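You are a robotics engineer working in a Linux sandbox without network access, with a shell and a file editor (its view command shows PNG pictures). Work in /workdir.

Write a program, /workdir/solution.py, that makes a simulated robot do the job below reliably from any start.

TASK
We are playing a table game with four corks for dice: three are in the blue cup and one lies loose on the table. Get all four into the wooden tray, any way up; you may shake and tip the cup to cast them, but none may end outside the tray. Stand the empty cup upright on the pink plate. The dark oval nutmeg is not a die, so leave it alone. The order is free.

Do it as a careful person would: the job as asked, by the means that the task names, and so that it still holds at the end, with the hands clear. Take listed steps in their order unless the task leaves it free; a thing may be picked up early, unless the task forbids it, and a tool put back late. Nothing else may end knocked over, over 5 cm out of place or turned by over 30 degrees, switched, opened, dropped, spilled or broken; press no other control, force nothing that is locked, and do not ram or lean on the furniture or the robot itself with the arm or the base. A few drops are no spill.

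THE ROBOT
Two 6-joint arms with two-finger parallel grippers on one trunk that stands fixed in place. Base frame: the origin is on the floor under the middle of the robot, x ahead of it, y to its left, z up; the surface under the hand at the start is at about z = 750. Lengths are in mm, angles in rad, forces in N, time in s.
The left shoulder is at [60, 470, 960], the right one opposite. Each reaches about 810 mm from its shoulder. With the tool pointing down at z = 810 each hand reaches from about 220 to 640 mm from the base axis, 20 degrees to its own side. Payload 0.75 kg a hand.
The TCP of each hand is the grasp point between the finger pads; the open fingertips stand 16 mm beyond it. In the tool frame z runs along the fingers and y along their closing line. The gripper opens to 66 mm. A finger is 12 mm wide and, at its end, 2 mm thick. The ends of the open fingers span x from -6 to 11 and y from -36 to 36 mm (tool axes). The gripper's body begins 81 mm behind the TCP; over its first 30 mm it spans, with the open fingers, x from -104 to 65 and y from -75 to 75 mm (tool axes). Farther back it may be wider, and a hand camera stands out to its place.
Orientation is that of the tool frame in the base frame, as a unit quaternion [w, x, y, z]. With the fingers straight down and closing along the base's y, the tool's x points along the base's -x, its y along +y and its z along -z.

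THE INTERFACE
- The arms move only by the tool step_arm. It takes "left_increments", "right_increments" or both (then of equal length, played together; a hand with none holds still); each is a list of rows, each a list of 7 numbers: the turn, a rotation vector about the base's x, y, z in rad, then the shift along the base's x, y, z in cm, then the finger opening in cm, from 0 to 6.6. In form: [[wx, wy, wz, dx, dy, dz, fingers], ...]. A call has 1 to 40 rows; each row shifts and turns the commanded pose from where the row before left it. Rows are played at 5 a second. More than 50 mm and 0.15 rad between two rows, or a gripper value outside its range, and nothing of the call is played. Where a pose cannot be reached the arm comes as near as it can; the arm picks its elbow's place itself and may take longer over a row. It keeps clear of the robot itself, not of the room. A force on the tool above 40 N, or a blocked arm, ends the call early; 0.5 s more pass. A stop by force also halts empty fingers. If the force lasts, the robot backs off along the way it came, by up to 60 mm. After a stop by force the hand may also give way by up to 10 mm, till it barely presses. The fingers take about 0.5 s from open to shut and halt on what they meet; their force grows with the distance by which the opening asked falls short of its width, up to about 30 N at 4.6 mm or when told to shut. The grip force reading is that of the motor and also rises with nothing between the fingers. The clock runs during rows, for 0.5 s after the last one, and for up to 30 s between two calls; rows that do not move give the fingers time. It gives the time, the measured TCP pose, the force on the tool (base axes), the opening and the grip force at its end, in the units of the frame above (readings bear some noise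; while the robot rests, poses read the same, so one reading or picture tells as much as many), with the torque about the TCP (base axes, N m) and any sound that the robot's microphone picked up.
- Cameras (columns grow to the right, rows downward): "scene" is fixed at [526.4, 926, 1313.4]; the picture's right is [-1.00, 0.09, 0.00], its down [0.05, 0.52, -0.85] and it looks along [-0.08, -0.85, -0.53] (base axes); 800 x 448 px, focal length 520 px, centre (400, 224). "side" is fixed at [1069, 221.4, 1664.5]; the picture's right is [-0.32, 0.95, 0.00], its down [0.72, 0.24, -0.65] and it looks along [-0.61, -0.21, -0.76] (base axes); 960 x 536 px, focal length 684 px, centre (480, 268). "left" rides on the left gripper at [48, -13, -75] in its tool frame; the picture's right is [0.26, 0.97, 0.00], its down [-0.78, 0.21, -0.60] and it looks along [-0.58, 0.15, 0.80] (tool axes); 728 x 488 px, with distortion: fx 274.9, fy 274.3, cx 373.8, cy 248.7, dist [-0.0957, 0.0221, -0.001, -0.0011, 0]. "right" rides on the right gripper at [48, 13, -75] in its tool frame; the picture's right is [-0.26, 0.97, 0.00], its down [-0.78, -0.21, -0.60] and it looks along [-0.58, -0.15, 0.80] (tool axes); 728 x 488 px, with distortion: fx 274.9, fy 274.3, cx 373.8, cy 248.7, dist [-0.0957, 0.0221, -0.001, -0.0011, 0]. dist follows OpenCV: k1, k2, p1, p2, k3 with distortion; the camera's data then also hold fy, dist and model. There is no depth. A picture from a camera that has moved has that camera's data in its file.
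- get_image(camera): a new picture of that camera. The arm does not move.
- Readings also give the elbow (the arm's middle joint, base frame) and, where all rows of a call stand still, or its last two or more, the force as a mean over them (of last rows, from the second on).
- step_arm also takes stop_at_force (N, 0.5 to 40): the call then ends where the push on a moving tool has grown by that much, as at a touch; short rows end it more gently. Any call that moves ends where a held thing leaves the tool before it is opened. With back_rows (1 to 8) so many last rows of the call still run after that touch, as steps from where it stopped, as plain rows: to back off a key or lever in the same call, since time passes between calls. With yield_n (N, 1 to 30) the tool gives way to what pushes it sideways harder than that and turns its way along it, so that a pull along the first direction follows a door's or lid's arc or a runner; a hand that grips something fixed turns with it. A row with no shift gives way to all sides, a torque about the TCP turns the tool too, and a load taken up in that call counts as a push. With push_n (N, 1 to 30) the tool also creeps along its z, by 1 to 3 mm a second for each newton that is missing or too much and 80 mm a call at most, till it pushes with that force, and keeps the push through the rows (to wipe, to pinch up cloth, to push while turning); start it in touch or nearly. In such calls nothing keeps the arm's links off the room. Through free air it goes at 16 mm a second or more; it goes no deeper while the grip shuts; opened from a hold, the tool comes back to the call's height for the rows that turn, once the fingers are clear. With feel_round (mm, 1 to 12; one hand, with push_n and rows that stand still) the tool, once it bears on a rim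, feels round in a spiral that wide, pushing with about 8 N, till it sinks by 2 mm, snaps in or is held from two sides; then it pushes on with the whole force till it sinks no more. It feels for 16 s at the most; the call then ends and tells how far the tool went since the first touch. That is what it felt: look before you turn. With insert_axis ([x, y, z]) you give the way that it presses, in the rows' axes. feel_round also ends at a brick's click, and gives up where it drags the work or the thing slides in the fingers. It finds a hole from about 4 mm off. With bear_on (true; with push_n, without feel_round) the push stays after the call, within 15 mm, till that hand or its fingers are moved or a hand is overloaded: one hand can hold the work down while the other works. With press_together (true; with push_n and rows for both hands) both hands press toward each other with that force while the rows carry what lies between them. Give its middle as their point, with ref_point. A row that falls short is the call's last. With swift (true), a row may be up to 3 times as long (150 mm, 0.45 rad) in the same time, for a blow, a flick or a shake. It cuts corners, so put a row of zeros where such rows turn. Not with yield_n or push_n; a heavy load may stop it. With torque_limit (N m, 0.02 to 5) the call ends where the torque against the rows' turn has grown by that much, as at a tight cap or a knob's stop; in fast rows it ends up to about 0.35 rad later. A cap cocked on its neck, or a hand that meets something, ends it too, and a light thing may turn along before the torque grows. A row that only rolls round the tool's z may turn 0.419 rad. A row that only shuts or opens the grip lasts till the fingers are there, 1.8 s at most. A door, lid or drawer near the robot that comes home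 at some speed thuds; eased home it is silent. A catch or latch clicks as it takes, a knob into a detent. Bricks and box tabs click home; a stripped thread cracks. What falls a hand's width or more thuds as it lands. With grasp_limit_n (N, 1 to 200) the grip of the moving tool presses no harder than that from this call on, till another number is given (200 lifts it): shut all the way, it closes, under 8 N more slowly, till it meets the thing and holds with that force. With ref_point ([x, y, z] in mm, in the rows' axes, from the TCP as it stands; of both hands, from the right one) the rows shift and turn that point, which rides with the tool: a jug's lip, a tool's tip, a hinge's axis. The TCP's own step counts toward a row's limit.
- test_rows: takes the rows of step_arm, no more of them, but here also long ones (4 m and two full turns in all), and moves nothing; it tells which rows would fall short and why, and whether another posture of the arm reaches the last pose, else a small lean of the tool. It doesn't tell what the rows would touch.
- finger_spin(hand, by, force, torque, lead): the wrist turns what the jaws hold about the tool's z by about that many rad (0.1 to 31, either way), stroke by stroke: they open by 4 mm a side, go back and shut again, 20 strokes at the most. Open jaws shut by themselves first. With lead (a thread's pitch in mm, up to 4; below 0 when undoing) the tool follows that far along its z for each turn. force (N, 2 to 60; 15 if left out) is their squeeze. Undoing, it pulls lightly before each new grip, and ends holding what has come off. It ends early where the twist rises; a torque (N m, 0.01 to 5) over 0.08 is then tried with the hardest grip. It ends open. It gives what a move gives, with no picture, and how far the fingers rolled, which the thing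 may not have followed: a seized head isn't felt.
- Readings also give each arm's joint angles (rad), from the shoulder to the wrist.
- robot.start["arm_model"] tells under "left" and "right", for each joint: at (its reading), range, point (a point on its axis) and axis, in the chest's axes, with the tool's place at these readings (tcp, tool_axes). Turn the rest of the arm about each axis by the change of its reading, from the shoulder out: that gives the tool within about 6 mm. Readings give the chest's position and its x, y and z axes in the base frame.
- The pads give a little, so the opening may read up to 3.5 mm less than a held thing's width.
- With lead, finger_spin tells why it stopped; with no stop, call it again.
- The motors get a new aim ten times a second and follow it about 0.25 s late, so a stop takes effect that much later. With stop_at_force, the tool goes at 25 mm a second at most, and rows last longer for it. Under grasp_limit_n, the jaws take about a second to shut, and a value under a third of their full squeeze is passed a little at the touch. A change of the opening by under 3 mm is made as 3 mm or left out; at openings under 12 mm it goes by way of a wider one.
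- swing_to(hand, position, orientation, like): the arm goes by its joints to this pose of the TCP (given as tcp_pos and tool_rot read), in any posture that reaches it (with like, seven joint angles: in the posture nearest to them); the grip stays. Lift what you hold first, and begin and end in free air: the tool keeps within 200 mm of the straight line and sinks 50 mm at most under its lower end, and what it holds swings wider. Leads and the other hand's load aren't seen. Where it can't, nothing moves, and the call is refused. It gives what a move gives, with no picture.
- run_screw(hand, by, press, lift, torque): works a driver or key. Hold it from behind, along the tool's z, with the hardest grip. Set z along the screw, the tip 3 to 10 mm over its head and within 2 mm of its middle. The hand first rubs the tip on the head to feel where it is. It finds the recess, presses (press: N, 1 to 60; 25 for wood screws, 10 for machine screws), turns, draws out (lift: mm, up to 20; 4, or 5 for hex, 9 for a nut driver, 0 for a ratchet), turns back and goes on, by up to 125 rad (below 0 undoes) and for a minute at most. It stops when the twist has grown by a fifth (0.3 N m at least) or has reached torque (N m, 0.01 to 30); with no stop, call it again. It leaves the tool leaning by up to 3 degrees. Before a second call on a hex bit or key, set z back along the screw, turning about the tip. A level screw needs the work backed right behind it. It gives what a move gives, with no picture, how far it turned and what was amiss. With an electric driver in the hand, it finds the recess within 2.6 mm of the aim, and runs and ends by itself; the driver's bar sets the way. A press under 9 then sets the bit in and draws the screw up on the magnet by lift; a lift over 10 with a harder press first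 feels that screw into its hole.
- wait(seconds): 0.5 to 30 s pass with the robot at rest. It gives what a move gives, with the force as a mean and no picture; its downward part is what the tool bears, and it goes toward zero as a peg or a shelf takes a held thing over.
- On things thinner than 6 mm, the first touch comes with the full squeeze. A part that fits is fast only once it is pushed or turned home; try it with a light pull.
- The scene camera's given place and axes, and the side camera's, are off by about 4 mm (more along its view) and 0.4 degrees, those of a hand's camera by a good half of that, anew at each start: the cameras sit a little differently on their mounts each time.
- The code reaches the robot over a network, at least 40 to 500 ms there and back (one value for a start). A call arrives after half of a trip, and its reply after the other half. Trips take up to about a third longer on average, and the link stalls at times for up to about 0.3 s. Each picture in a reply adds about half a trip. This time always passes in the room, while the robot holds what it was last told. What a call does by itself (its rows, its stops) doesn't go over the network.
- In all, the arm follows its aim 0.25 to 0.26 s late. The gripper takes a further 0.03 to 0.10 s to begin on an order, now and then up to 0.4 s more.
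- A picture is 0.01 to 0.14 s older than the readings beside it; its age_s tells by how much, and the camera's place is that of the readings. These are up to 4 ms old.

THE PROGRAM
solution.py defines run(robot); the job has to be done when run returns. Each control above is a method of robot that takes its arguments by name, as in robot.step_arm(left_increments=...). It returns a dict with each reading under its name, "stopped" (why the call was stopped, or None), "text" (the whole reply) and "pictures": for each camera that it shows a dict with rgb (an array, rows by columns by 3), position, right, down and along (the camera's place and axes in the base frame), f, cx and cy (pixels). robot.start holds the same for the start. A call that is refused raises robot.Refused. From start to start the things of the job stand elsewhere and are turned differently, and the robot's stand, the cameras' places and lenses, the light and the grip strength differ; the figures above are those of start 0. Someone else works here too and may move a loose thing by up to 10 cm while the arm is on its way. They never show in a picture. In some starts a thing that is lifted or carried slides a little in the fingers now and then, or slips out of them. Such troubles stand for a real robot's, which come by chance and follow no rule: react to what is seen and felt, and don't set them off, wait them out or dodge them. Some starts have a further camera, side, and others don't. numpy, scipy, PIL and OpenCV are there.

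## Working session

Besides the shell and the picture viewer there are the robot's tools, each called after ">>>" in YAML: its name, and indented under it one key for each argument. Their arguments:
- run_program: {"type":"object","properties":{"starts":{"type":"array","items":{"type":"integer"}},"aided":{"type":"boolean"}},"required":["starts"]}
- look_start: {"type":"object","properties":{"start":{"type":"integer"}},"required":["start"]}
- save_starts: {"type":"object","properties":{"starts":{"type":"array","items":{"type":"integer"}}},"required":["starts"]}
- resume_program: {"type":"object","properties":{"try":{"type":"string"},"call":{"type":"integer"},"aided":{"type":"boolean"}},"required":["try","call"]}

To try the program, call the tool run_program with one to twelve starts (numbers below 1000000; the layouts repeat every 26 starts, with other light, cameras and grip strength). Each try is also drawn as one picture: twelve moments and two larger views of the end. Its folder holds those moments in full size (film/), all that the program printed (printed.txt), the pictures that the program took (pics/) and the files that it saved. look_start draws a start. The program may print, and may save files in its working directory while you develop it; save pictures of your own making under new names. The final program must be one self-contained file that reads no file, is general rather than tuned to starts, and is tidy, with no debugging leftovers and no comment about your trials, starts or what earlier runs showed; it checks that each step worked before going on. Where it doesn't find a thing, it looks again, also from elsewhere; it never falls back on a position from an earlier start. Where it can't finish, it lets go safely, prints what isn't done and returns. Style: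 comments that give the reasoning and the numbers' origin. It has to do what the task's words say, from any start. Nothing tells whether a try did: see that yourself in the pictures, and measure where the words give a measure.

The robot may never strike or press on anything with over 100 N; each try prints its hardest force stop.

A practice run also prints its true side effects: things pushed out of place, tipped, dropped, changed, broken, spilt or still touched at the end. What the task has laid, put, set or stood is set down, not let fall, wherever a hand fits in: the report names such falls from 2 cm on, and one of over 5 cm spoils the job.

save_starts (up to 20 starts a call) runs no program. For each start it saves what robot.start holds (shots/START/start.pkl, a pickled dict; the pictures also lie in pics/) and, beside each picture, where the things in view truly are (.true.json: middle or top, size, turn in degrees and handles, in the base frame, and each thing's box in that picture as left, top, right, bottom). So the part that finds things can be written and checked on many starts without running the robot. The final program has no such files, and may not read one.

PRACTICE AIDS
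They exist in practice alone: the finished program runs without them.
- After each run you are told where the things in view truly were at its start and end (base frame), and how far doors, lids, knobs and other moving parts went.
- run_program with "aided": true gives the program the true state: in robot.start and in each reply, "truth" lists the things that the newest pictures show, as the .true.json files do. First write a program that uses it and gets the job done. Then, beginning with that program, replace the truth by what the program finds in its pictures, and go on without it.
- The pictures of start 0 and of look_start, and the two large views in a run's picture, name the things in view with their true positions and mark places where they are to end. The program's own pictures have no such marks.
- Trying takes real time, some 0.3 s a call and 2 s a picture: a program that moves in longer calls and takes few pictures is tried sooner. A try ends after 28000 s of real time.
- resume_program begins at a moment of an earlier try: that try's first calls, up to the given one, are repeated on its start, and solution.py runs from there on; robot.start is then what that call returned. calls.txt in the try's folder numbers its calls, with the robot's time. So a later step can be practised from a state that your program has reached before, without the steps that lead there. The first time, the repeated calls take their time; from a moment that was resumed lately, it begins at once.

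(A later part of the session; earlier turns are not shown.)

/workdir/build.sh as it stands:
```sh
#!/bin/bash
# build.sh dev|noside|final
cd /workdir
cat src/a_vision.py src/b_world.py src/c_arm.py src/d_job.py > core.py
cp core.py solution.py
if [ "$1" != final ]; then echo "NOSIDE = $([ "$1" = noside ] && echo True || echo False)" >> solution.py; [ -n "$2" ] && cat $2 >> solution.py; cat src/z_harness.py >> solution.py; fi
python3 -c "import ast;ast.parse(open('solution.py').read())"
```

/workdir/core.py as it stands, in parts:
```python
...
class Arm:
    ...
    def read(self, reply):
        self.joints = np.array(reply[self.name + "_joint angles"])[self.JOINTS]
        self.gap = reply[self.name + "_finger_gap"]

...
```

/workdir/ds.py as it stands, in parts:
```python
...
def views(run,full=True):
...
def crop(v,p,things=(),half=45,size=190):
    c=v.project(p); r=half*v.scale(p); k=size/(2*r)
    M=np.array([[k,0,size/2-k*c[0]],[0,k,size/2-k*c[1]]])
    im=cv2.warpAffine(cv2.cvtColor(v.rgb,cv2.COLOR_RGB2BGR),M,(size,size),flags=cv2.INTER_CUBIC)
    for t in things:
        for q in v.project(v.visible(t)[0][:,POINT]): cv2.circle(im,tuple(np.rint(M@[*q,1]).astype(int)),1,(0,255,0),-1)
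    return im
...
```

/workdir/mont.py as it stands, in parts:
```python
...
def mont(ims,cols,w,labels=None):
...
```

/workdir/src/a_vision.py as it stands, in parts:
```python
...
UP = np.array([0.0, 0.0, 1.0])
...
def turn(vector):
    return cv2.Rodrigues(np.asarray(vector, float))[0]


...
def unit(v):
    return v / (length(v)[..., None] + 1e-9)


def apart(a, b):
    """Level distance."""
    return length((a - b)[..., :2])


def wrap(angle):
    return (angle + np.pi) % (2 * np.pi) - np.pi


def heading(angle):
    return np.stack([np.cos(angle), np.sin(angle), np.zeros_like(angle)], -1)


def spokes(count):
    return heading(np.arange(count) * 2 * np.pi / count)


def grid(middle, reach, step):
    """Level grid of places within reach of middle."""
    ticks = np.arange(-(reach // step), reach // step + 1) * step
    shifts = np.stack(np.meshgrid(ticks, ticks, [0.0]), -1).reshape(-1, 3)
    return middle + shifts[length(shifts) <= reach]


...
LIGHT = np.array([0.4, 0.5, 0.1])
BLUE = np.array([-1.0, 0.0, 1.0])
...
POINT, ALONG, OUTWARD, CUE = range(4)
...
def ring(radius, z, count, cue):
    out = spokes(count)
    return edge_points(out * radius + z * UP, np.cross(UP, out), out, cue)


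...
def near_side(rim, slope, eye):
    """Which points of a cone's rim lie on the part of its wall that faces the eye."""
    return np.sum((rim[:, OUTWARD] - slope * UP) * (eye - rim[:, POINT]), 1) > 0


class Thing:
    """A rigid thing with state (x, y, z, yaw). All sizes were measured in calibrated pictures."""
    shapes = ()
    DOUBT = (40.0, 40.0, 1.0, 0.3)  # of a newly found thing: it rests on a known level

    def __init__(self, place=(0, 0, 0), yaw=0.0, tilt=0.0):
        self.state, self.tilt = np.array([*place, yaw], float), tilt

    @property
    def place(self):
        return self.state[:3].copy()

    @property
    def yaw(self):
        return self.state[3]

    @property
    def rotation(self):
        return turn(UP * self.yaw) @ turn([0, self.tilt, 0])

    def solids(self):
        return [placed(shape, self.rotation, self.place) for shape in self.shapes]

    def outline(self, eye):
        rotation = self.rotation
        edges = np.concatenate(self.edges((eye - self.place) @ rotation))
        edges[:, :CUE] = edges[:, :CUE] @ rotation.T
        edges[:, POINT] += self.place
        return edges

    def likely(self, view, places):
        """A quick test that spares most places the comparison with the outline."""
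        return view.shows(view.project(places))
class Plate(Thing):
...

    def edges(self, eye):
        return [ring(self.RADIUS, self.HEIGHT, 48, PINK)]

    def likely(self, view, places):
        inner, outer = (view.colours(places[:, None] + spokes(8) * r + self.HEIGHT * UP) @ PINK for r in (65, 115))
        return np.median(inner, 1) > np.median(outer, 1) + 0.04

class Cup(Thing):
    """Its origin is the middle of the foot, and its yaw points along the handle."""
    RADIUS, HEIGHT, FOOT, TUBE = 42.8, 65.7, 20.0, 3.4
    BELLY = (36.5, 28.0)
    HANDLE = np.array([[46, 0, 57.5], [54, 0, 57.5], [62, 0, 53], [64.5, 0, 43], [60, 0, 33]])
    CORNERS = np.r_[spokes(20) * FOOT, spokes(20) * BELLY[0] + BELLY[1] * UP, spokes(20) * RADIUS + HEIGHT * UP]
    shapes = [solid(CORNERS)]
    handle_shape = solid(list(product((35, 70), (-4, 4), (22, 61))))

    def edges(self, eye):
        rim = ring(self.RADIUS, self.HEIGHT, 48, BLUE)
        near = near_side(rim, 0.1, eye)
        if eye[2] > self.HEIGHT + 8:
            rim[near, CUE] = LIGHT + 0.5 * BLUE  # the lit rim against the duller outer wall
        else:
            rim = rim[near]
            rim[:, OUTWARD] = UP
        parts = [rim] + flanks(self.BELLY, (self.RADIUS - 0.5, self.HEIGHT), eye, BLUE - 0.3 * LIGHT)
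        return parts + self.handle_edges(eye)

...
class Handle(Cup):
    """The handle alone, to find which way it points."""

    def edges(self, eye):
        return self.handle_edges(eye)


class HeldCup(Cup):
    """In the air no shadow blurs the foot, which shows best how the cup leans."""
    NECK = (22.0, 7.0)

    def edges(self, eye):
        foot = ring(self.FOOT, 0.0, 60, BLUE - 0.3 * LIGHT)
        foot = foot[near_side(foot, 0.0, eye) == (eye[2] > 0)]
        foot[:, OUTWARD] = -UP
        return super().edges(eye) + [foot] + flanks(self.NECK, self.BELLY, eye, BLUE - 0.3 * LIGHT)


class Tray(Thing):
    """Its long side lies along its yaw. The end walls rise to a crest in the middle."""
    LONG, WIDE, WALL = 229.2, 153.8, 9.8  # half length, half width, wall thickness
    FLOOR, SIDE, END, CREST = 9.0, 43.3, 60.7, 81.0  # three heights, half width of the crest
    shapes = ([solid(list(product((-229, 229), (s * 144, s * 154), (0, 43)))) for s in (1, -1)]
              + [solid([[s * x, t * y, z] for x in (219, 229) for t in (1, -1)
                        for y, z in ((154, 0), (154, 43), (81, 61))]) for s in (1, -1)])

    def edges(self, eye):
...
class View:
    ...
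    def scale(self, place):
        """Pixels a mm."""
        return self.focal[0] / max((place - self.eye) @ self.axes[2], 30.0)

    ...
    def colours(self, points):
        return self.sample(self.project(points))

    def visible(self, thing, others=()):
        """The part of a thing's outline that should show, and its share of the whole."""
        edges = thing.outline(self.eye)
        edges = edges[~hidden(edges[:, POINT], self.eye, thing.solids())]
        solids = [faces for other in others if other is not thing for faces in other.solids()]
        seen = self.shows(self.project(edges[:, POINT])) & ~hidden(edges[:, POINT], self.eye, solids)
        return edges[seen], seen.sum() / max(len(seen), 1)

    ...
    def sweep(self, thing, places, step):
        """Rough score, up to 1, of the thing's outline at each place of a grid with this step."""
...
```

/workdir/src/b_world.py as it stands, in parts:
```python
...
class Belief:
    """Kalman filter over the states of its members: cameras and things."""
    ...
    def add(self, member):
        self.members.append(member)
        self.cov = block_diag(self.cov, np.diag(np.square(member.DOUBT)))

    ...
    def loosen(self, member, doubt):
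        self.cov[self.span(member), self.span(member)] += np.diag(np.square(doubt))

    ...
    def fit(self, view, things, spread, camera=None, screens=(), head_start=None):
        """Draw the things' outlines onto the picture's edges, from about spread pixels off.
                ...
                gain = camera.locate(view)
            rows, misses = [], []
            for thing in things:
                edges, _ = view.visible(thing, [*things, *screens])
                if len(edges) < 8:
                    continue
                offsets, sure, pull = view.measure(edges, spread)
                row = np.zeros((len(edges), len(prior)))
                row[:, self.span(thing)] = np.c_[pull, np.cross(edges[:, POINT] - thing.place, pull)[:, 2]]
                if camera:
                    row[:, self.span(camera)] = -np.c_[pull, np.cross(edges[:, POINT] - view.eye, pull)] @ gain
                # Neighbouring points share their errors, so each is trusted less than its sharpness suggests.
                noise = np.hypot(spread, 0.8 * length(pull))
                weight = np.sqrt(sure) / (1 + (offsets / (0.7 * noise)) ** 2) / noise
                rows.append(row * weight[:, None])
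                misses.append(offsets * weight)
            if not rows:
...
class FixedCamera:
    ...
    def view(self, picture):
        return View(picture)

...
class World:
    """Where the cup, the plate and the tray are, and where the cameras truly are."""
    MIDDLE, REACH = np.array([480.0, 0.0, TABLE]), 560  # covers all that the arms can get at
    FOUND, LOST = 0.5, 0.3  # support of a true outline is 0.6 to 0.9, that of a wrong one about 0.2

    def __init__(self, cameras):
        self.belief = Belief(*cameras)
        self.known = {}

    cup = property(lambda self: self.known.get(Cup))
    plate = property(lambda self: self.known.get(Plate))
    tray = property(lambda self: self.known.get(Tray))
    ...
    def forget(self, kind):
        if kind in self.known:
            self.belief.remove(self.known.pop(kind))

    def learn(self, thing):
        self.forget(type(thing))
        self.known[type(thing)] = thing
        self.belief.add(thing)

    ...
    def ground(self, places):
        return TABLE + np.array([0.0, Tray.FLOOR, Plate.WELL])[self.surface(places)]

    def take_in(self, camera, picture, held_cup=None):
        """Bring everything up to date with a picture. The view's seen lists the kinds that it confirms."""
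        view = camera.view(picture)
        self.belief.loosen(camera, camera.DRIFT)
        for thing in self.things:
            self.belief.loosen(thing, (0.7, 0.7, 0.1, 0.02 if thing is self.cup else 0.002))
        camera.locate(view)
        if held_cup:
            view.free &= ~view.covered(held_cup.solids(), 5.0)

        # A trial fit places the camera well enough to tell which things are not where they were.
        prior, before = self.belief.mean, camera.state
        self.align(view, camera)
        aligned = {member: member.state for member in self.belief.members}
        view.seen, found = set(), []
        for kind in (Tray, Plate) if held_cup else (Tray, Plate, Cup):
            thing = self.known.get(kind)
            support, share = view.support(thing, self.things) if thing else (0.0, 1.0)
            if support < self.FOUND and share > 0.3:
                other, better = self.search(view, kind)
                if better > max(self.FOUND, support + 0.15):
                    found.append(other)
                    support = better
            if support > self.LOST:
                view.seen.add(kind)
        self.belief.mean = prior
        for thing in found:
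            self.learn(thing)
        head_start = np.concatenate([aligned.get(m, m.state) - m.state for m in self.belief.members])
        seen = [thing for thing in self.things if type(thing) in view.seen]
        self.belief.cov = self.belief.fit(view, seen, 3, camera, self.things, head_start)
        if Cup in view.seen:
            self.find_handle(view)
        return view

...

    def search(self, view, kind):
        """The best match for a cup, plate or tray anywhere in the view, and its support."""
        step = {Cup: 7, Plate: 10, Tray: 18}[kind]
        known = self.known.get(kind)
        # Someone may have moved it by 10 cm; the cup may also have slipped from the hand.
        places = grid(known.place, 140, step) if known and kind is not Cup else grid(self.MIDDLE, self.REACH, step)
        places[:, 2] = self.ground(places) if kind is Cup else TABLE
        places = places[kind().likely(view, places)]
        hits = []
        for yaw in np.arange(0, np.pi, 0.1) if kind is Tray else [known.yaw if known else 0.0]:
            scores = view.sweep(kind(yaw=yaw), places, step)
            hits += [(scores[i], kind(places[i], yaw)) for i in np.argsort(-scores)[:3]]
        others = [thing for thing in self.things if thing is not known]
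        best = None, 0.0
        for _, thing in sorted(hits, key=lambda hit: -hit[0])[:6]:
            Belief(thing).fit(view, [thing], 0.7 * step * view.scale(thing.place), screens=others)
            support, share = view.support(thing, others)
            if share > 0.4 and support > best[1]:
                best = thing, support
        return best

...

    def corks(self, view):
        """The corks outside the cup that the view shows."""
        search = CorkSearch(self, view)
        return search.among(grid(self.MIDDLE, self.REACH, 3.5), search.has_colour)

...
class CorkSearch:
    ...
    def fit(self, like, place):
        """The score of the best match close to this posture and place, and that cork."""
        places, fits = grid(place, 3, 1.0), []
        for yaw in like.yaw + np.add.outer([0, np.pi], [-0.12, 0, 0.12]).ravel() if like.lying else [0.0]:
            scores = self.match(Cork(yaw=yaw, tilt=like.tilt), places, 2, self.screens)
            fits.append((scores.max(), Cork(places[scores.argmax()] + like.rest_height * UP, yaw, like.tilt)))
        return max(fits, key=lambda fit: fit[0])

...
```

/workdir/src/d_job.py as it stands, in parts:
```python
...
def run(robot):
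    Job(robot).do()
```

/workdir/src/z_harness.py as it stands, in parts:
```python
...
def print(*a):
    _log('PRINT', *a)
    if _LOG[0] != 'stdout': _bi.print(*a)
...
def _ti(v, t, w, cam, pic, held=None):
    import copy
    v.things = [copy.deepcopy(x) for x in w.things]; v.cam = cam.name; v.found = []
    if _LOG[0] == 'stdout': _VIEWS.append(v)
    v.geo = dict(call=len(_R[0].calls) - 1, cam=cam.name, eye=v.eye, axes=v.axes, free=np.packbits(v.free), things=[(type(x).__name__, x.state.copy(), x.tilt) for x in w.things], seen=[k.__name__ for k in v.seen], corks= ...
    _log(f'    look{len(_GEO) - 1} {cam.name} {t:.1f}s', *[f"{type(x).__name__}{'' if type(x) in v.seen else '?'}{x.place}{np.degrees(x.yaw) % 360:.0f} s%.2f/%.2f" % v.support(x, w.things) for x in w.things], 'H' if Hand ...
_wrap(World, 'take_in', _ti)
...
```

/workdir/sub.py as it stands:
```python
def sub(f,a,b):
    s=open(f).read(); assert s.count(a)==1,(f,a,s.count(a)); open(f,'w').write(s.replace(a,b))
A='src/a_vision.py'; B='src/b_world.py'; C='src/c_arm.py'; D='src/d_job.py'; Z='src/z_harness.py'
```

View /workdir/v/m.jpg

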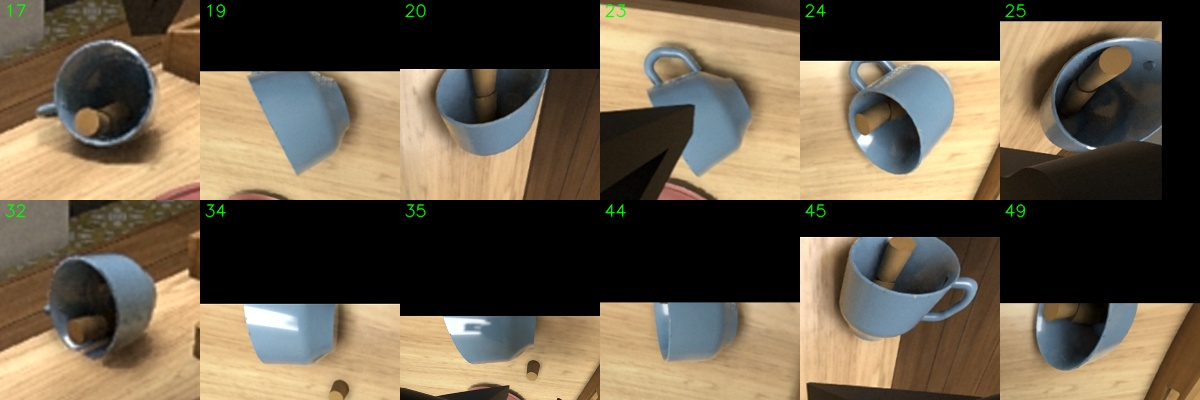

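```bash
cd /workdir && cp -r src src_before_tipped && python3 - <<'EOF'
from sub import *
sub(A,'''    """A rigid thing with state (x, y, z, yaw). All sizes were measured in calibrated pictures."""
    shapes = ()
    DOUBT = (40.0, 40.0, 1.0, 0.3)  # of a newly found thing: it rests on a known level

    def __init__(self, place=(0, 0, 0), yaw=0.0, tilt=0.0):
        self.state, self.tilt = np.array([*place, yaw], float), tilt
''','''    """A rigid thing. State: its place, its yaw, its tilt toward that yaw, and its spin about its own z.

    All sizes were measured in calibrated pictures.
    """
    shapes = ()
    DOUBT = (40.0, 40.0, 1.0, 0.3, 0.0, 0.0)  # of a newly found thing: it stands on a known level
    DRIFT = (0.7, 0.7, 0.1, 0.002, 0.0, 0.0)  # from one picture to the next

    def __init__(self, place=(0, 0, 0), yaw=0.0, tilt=0.0, spin=0.0):
        self.state = np.array([*place, yaw, tilt, spin], float)
''')
sub(A,'''    @property
    def rotation(self):
        return turn(UP * self.yaw) @ turn([0, self.tilt, 0])
''','''    @property
    def tilt(self):
        return self.state[4]

    @property
    def rotation(self):
        return turn(UP * self.yaw) @ turn([0, self.tilt, 0]) @ turn(UP * self.state[5])

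    @property
    def turn_axes(self):
        """The axes of yaw, tilt and spin, as columns."""
        return np.c_[UP, heading(self.yaw + np.pi / 2), self.rotation[:, 2]]

    def at(self, points):
        """From the thing's own frame to the base frame."""
        return points @ self.rotation.T + self.place
''')
sub(A,'''    RADIUS, HEIGHT, FOOT, TUBE = 42.8, 65.7, 20.0, 3.4
''','''    DRIFT = (0.7, 0.7, 0.1, 0.02, 0.0, 0.0)
    RADIUS, HEIGHT, FOOT, TUBE = 42.8, 65.7, 20.0, 3.4
''')
sub(A,'''    def edges(self, eye):
        rim = ring(self.RADIUS, self.HEIGHT, 48, BLUE)
        near = near_side(rim, 0.1, eye)
        if eye[2] > self.HEIGHT + 8:
            rim[near, CUE] = LIGHT + 0.5 * BLUE  # the lit rim against the duller outer wall
''','''    NEAR_RIM = ring(RADIUS, HEIGHT, 48, LIGHT + 0.5 * BLUE)  # the lit rim against the duller outer wall

    @property
    def middle(self):
        return self.at(self.HEIGHT / 2 * UP)

    def edges(self, eye):
        rim = ring(self.RADIUS, self.HEIGHT, 48, BLUE)
        near = near_side(rim, 0.1, eye)
        if eye[2] > self.HEIGHT + 8:
            rim[near] = self.NEAR_RIM[near]
''')
sub(A,'''(22, 61))))

    NEAR_RIM''','''(22, 61))))
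    NEAR_RIM''')
sub(A,'''class Tray(Thing):''','''class TippedCup(HeldCup):
    """A cup that has fallen over, or that leans on something."""
    DOUBT = (40.0, 40.0, 4.0, 0.3, 0.2, 0.3)
    DRIFT = (0.7, 0.7, 0.3, 0.02, 0.02, 0.02)
    TILTS = (0.45, 1.04, 1.41)  # propped on a cork or an edge; on the lower cone; on the upper one
    NEAR_RIM = ring(Cup.RADIUS - 2, Cup.HEIGHT, 48, -LIGHT)  # the dark inside against the lit outer wall

    @classmethod
    def resting(cls, yaw, tilt):
        """The cup that lies so on the ground, with its middle above the origin."""
        cup = cls(yaw=yaw, tilt=tilt)
        return cls(-np.r_[cup.middle[:2], cup.at(cls.CORNERS)[:, 2].min()], yaw, tilt)

    def handle_edges(self, eye):
        return super().handle_edges(eye) if self.state[5] else []  # a spin of 0 stands for not yet known

    def likely(self, view, places):
        inner, outer = (view.colours(places[:, None] + 36 * UP + r * spokes(8) @ view.axes) @ BLUE for r in (18, 60))
        steep = unit(view.eye - places - 36 * UP)[:, 2] > 0.3
        return steep & (np.median(inner, 1) > np.maximum(np.median(outer, 1) + 0.2, 0.0))


class Tray(Thing):''')
sub(B,"np.cross(edges[:, POINT] - thing.place, pull)[:, 2]]","np.cross(edges[:, POINT] - thing.place, pull) @ thing.turn_axes]")
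sub(B,'''        self.forget(type(thing))
        self.known[type(thing)] = thing
''','''        kind = Cup if isinstance(thing, Cup) else type(thing)
        self.forget(kind)
        self.known[kind] = thing
''')
sub(B,"self.belief.loosen(thing, (0.7, 0.7, 0.1, 0.02 if thing is self.cup else 0.002))","self.belief.loosen(thing, thing.DRIFT)")
sub(B,'''        self.belief.loosen(camera, camera.DRIFT)
        for thing in self.things:
            self.belief.loosen(thing, thing.DRIFT)
''','''        for member in (camera, *self.things):
            self.belief.loosen(member, member.DRIFT)
''')
sub(B,'''            if support < self.FOUND and share > 0.3:
                other, better = self.search(view, kind)
                if better > max(self.FOUND, support + 0.15):
                    found.append(other)
                    support = better
''','''            for model in (Cup, TippedCup) if kind is Cup else (kind,):
                if support < self.SURE and share > 0.3:
                    other, better = self.search(view, model, thing)
                    if better > max(self.FOUND, support + 0.15):
                        found.append(other)
                        support = better
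''')
sub(B,"    FOUND, LOST = 0.5, 0.3  # support of a true outline is 0.6 to 0.9, that of a wrong one about 0.2","    SURE, FOUND, LOST = 0.6, 0.5, 0.3  # support of a true outline is 0.6 to 0.9, that of a wrong one about 0.2")
sub(B,"seen = [thing for thing in self.things if type(thing) in view.seen]","seen = [thing for kind, thing in self.known.items() if kind in view.seen]")
s=open(B).read()
a=s.index("    def search(self, view, kind):"); b=s.index("    def corks(self, view):")
s=s[:a]+'''    def search(self, view, model, known):
        """The best match for a cup, plate or tray in the view, and its support."""
        step = {Plate: 10, Tray: 18}.get(model, 7)
        places = grid(self.MIDDLE, self.REACH, step)
        if issubclass(model, Cup):  # it may have slipped from the hand onto anything
            places[:, 2] = self.ground(places)
        elif known:  # someone may have moved it by 10 cm
            places = places[apart(places, known.place) < 140]
        places = places[model().likely(view, places)]
        if model is TippedCup:
            guesses = [TippedCup.resting(*angles) for angles in product(np.arange(0, 2 * np.pi, 0.3), model.TILTS)]
        else:
            guesses = [model(yaw=yaw) for yaw in (np.arange(0, np.pi, 0.1) if model is Tray else [known.yaw if known else 0])]
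        hits = []
        for guess in guesses:
            origins = places + guess.place
            scores = view.sweep(guess, origins, step)
            hits += [(scores[i], model(origins[i], guess.yaw, guess.tilt)) for i in np.argsort(-scores)[:3]]
        others = [thing for thing in self.things if thing is not known]
        best = None, 0.0
        for _, thing in sorted(hits, key=lambda hit: -hit[0])[:6]:
            Belief(thing).fit(view, [thing], 0.7 * step * view.scale(thing.place), screens=others)
            support, share = view.support(thing, others)
            # A tipped cup has the freedom to fit a part of an upright one, or the whole with no tilt.
            if support > best[1] and (share > 0.7 and thing.tilt > 0.2 if model is TippedCup else share > 0.4):
                best = thing, support
        return best

    def find_handle(self, view):
        """Turn the cup to where its handle shows; only a near view from above can tell."""
        cup = self.cup
        if view.scale(cup.place) < 0.6 or apart(view.eye, cup.place) > 1.5 * (view.eye - cup.place)[2]:
            return
        axis = np.eye(6)[5 if cup.tilt else 3]
        fits = []
        for angle in np.arange(-np.pi, np.pi, 0.04):
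            support, share = view.support(Handle(cup.place, *(cup.state + angle * axis)[3:]))
            fits.append((support * share, angle))
        support, angle = max(fits)
        if support > self.FOUND:
            view.seen.add(Handle)
            if abs(angle) > 0.06:
                cup.state += angle * axis
                self.belief.loosen(cup, 0.1 * axis)

'''+s[b:]
open(B,'w').write(s)
sub(Z,"things=[(type(x).__name__, x.state.copy(), x.tilt)","things=[(type(x).__name__, x.state.copy(), x.tilt)")
sub(Z,"""{'' if type(x) in v.seen else '?'}{x.place}{np.degrees(x.yaw) % 360:.0f} s%.2f/%.2f" % v.support(x, w.things) for x in w.things]""","""{'' if k in v.seen else '?'}{x.place}{np.degrees(x.yaw) % 360:.0f}{np.degrees(wrap(x.state[4:])).astype(int) if x.tilt else ''} s%.2f/%.2f" % v.support(x, w.things) for k, x in w.known.items()]""")
EOF
./build.sh noside; cat > t12.py <<'EOF'
from ds import *
import time
ims=[];lab=[]
p=None
for w,v in views('runs/012_start15',False):
    for t in v.truth:
        if t[0]=='teacup': p=t[1]; tt=t
    if v.idx in (0,2,17,19,20,23,24,25,32,34,44,45):
        w.forget(Cup)
        t=time.time(); u,su=w.search(v,Cup,None); t1=time.time(); c,s=w.search(v,TippedCup,None); t2=time.time()
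        v.seen=set()
        if c: w.learn(c); w.find_handle(v)
        print(v.idx,'up %.2f tip %.2f'%(su,s),c and (c.place,np.degrees(wrap(c.state[3:])),c.at(np.array([13.5,0,33])),np.degrees(np.arctan2(*c.rotation[1::-1,0])).round()),Handle in v.seen,tt[1:],'%.1f %.1f %.1f'%(t1-t,t2-t1,time.time()-t2))
        ims.append(crop(v,p,[c] if c else [],half=85,size=200)); lab.append(v.idx)
cv2.imwrite('v/m.jpg',mont(ims,6,200,lab))
EOF
OMP_NUM_THREADS=1 python3 t12.py | sed 's/array//g; s/np.float64//g'
```

```text
0 up 0.58 tip 0.49 (([383.1, 122. , 781.2]), ([-52.8,  85. ,   5.9]), ([404.8,  95.7, 770.6]), (-3.0)) False (([392.6,  50.9, 783. ]), 0, 135.0) 0.2 0.4 0.0
2 up 0.65 tip 0.55 (([378. ,  55.7, 779.6]), ([-34.9,  84. ,  -0. ]), ([406.1,  36.1, 769.7]), (-35.0)) False (([394.9,  49. , 783. ]), 0, 135.0) 0.2 0.4 0.1
17 up 0.38 tip 0.67 (([343.8,  67.4, 767. ]), ([-107.4,   61.6,   -1.2]), ([332.9,  33.7, 770.9]), (-110.0)) False (([325.8,  29.1, 781. ]), 60, 171.0) 0.1 0.3 0.0
19 up 0.26 tip 0.92 (([349.4,  54.4, 770.7]), ([-110.9,   62. ,  163.8]), ([344.7,  31.5, 797.6]), (37.0)) True (([326.1,  28.2, 781. ]), 60, 171.0) 0.1 0.6 0.1
20 up 0.31 tip 0.61 (([354.3,  53. , 769.8]), ([-115.6,   60.7,   -0. ]), ([339. ,  21.1, 774.2]), (-116.0)) False (([326.5,  29.1, 781. ]), 60, 171.0) 0.1 0.7 0.1
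23 up 0.20 tip 0.84 (([352.1,  51.2, 767.6]), ([-112.8,   61.6,  -92.9]), ([328.6,  30. , 783.8]), (156.0)) True (([325.1,  28.6, 781. ]), 60, 171.0) 0.1 0.4 0.1
24 up 0.34 tip 0.72 (([347.3,  52.9, 769.8]), ([-109.4,   60.7,   -4.6]), ([334.5,  19.9, 774.2]), (-119.0)) False (([325.4,  29. , 781. ]), 60, 171.0) 0.1 0.6 0.1
25 up 0.39 tip 0.00 None False (([325.8,  29.9, 781. ]), 60, 171.0) 0.1 0.9 0.0
32 up 0.42 tip 0.60 (([293.9,  65.9, 781.6]), ([-79.4,  75. ,  -1.1]), ([300.2,  31.1, 777.1]), (-84.0)) False (([305.4,  42.1, 781. ]), 83, 136.0) 0.1 0.2 0.0
34 up 0.38 tip 0.00 None False (([305.1,  41.3, 781. ]), 83, 136.0) 0.1 0.6 0.0
44 up 0.37 tip 0.00 None False (([319.3,  61.5, 789. ]), 60, 117.0) 0.1 0.6 0.0
45 up 0.34 tip 0.64 (([349.2,  67. , 770.9]), ([-141.1,   60.6, -113.6]), ([321.1,  60.3, 791.7]), (117.0)) True (([319.7,  62.6, 789. ]), 60, 117.0) 0.1 0.6 0.1
```

View /workdir/v/m.jpg

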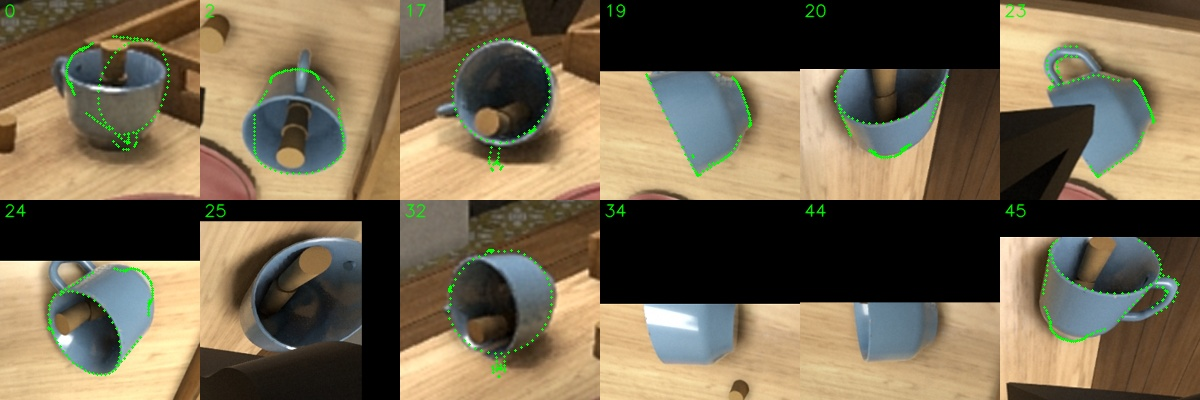

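```bash
cd /workdir && python3 - <<'EOF'
from sub import *
sub(A,'''    def handle_edges(self, eye):
        return super().handle_edges(eye) if self.state[5] else []  # a spin of 0 stands for not yet known

''','')
sub(A,"        return parts + self.handle_edges(eye)","        return parts + self.handle_edges(eye) if self.handle_known else parts")
sub(A,'''against the duller outer wall

    @property
    def middle''','''against the duller outer wall
    handle_known = False

    @property
    def middle''')
sub(A,'''    NECK = (22.0, 7.0)
''','''    NECK = (22.0, 7.0)
    handle_known = True
''')
sub(A,'''the dark inside against the lit outer wall
''','''the dark inside against the lit outer wall
    handle_known = False
''')
sub(A,'''    """The handle alone, to find which way it points."""
''','''    """The handle alone, to find which way it points."""
    POINTS = 22  # of its whole outline
''')
sub(B,'''        axis = np.eye(6)[5 if cup.tilt else 3]
        fits = []
        for angle in np.arange(-np.pi, np.pi, 0.04):
            support, share = view.support(Handle(cup.place, *(cup.state + angle * axis)[3:]))
            fits.append((support * share, angle))
        support, angle = max(fits)
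        if support > self.FOUND:
            view.seen.add(Handle)
''','''        axis, fits = np.eye(6)[5 if cup.tilt else 3], []
        for angle in np.arange(-np.pi, np.pi, 0.03):
            handle = Handle(cup.place, *(cup.state + angle * axis)[3:])
            fits.append((view.support(handle)[0] * len(view.visible(handle)[0]) / Handle.POINTS, angle))
        support, angle = view.hfit = max(fits)
        view.hfits = fits
        if support > self.FOUND:
            view.seen.add(Handle)
            cup.handle_known = True
''')
sub(B,'''            if support > best[1] and (share > 0.7 and thing.tilt > 0.2 if model is TippedCup else share > 0.4):
                best = thing, support''','''            doubtful = model is TippedCup and (share < 0.7 or support < self.SURE or thing.tilt < 0.2)
            if share > 0.4 and support > best[1] and not doubtful:
                best = thing, support''')
EOF
./build.sh noside; cat > t13.py <<'EOF'
from ds import *
import multiprocessing as mp
def one(run):
    out=[]
    for w,v in views(run):
        tt=[t for t in v.truth if t[0]=='teacup']
        if Cup in v.seen and tt and tt[0][2]<5:
            old=Handle in v.seen; v.seen.discard(Handle); v.hfit=None
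            w.find_handle(v)
            if v.hfit:
                f=np.array(v.hfits); far=np.abs(wrap(f[:,1]-v.hfit[1]))>0.3
                out.append((run[5:],v.idx,old,v.hfit[0],f[far,0].max(),np.degrees(wrap(w.cup.yaw-np.radians(tt[0][3]))),v.support(w.cup,w.things)[0]))
    return out
if __name__=='__main__':
    O=sum(mp.Pool(2).map(one,sorted(sum([glob.glob(g) for g in sys.argv[1:]],[]))),[])
    np.set_printoptions(precision=2)
    a=np.array([o[2:] for o in O],float)
    for k in (0,1):
        b=a[a[:,0]==k]; print(k,len(b)); print(np.percentile(b[:,1:],[0,5,25,50,75,95,100],axis=0).T)
EOF
OMP_NUM_THREADS=1 python3 t13.py 'runs/01[24]_*'; OMP_NUM_THREADS=1 python3 t12.py | sed 's/array//g; s/np.float64//g' | cut -c1-125
```

```text
0 117
[[   0.05    0.13    0.24    0.32    0.43    0.64    0.76]
 [   0.01    0.05    0.1     0.15    0.21    0.27    0.38]
 [-146.13 -140.19   -0.86   -0.16    0.27    0.9     5.46]
 [   0.      0.      0.76    0.84    0.89    0.96    0.99]]
1 126
[[ 0.42  0.48  0.6   0.68  0.73  0.93  0.96]
 [ 0.01  0.1   0.18  0.23  0.28  0.36  0.39]
 [-2.78 -1.19 -0.41 -0.04  0.34  0.68  0.9 ]
 [ 0.71  0.75  0.8   0.88  0.9   0.92  0.98]]
0 up 0.71 tip 0.00 None False (([392.6,  50.9, 783. ]), 0, 135.0) 0.1 0.2 0.0
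2 up 0.80 tip 0.00 None False (([394.9,  49. , 783. ]), 0, 135.0) 0.1 0.4 0.0
17 up 0.48 tip 0.84 (([344. ,  66.3, 766.9]), ([-107.7,   61.1,   -0. ]), ([333.2,  32.6, 771. ]), (-108.0)) False (([325.8, 
19 up 0.39 tip 0.92 (([349.4,  54.4, 770.7]), ([-110.9,   62. ,   -0. ]), ([336.7,  21.2, 774.3]), (-111.0)) False (([326.1, 
20 up 0.47 tip 0.69 (([351. ,  53.7, 770.8]), ([-112.4,   61.3,   -0.1]), ([337.5,  20.9, 774.9]), (-112.0)) False (([326.5, 
23 up 0.29 tip 0.84 (([352.1,  51.2, 767.6]), ([-112.8,   61.6,  -92.3]), ([328.6,  29.9, 783.7]), (156.0)) True (([325.1,  2
24 up 0.49 tip 0.73 (([347.1,  52.8, 769.9]), ([-109.4,   60.5,  -71.7]), ([324.8,  28. , 782.4]), (170.0)) True (([325.4,  2
25 up 0.40 tip 0.00 None False (([325.8,  29.9, 781. ]), 60, 171.0) 0.1 0.9 0.0
32 up 0.53 tip 0.77 (([293.5,  65.5, 781.6]), ([-79. ,  74.7,   0. ]), ([300.3,  30.8, 777.3]), (-79.0)) False (([305.4,  42.
34 up 0.63 tip 0.00 None False (([305.1,  41.3, 781. ]), 83, 136.0) 0.1 0.6 0.0
44 up 0.61 tip 0.00 None False (([319.3,  61.5, 789. ]), 60, 117.0) 0.1 0.5 0.0
45 up 0.51 tip 0.64 (([349.2,  67. , 770.9]), ([-141.1,   60.6, -113. ]), ([321. ,  60.3, 791.6]), (117.0)) True (([319.7,  6
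```

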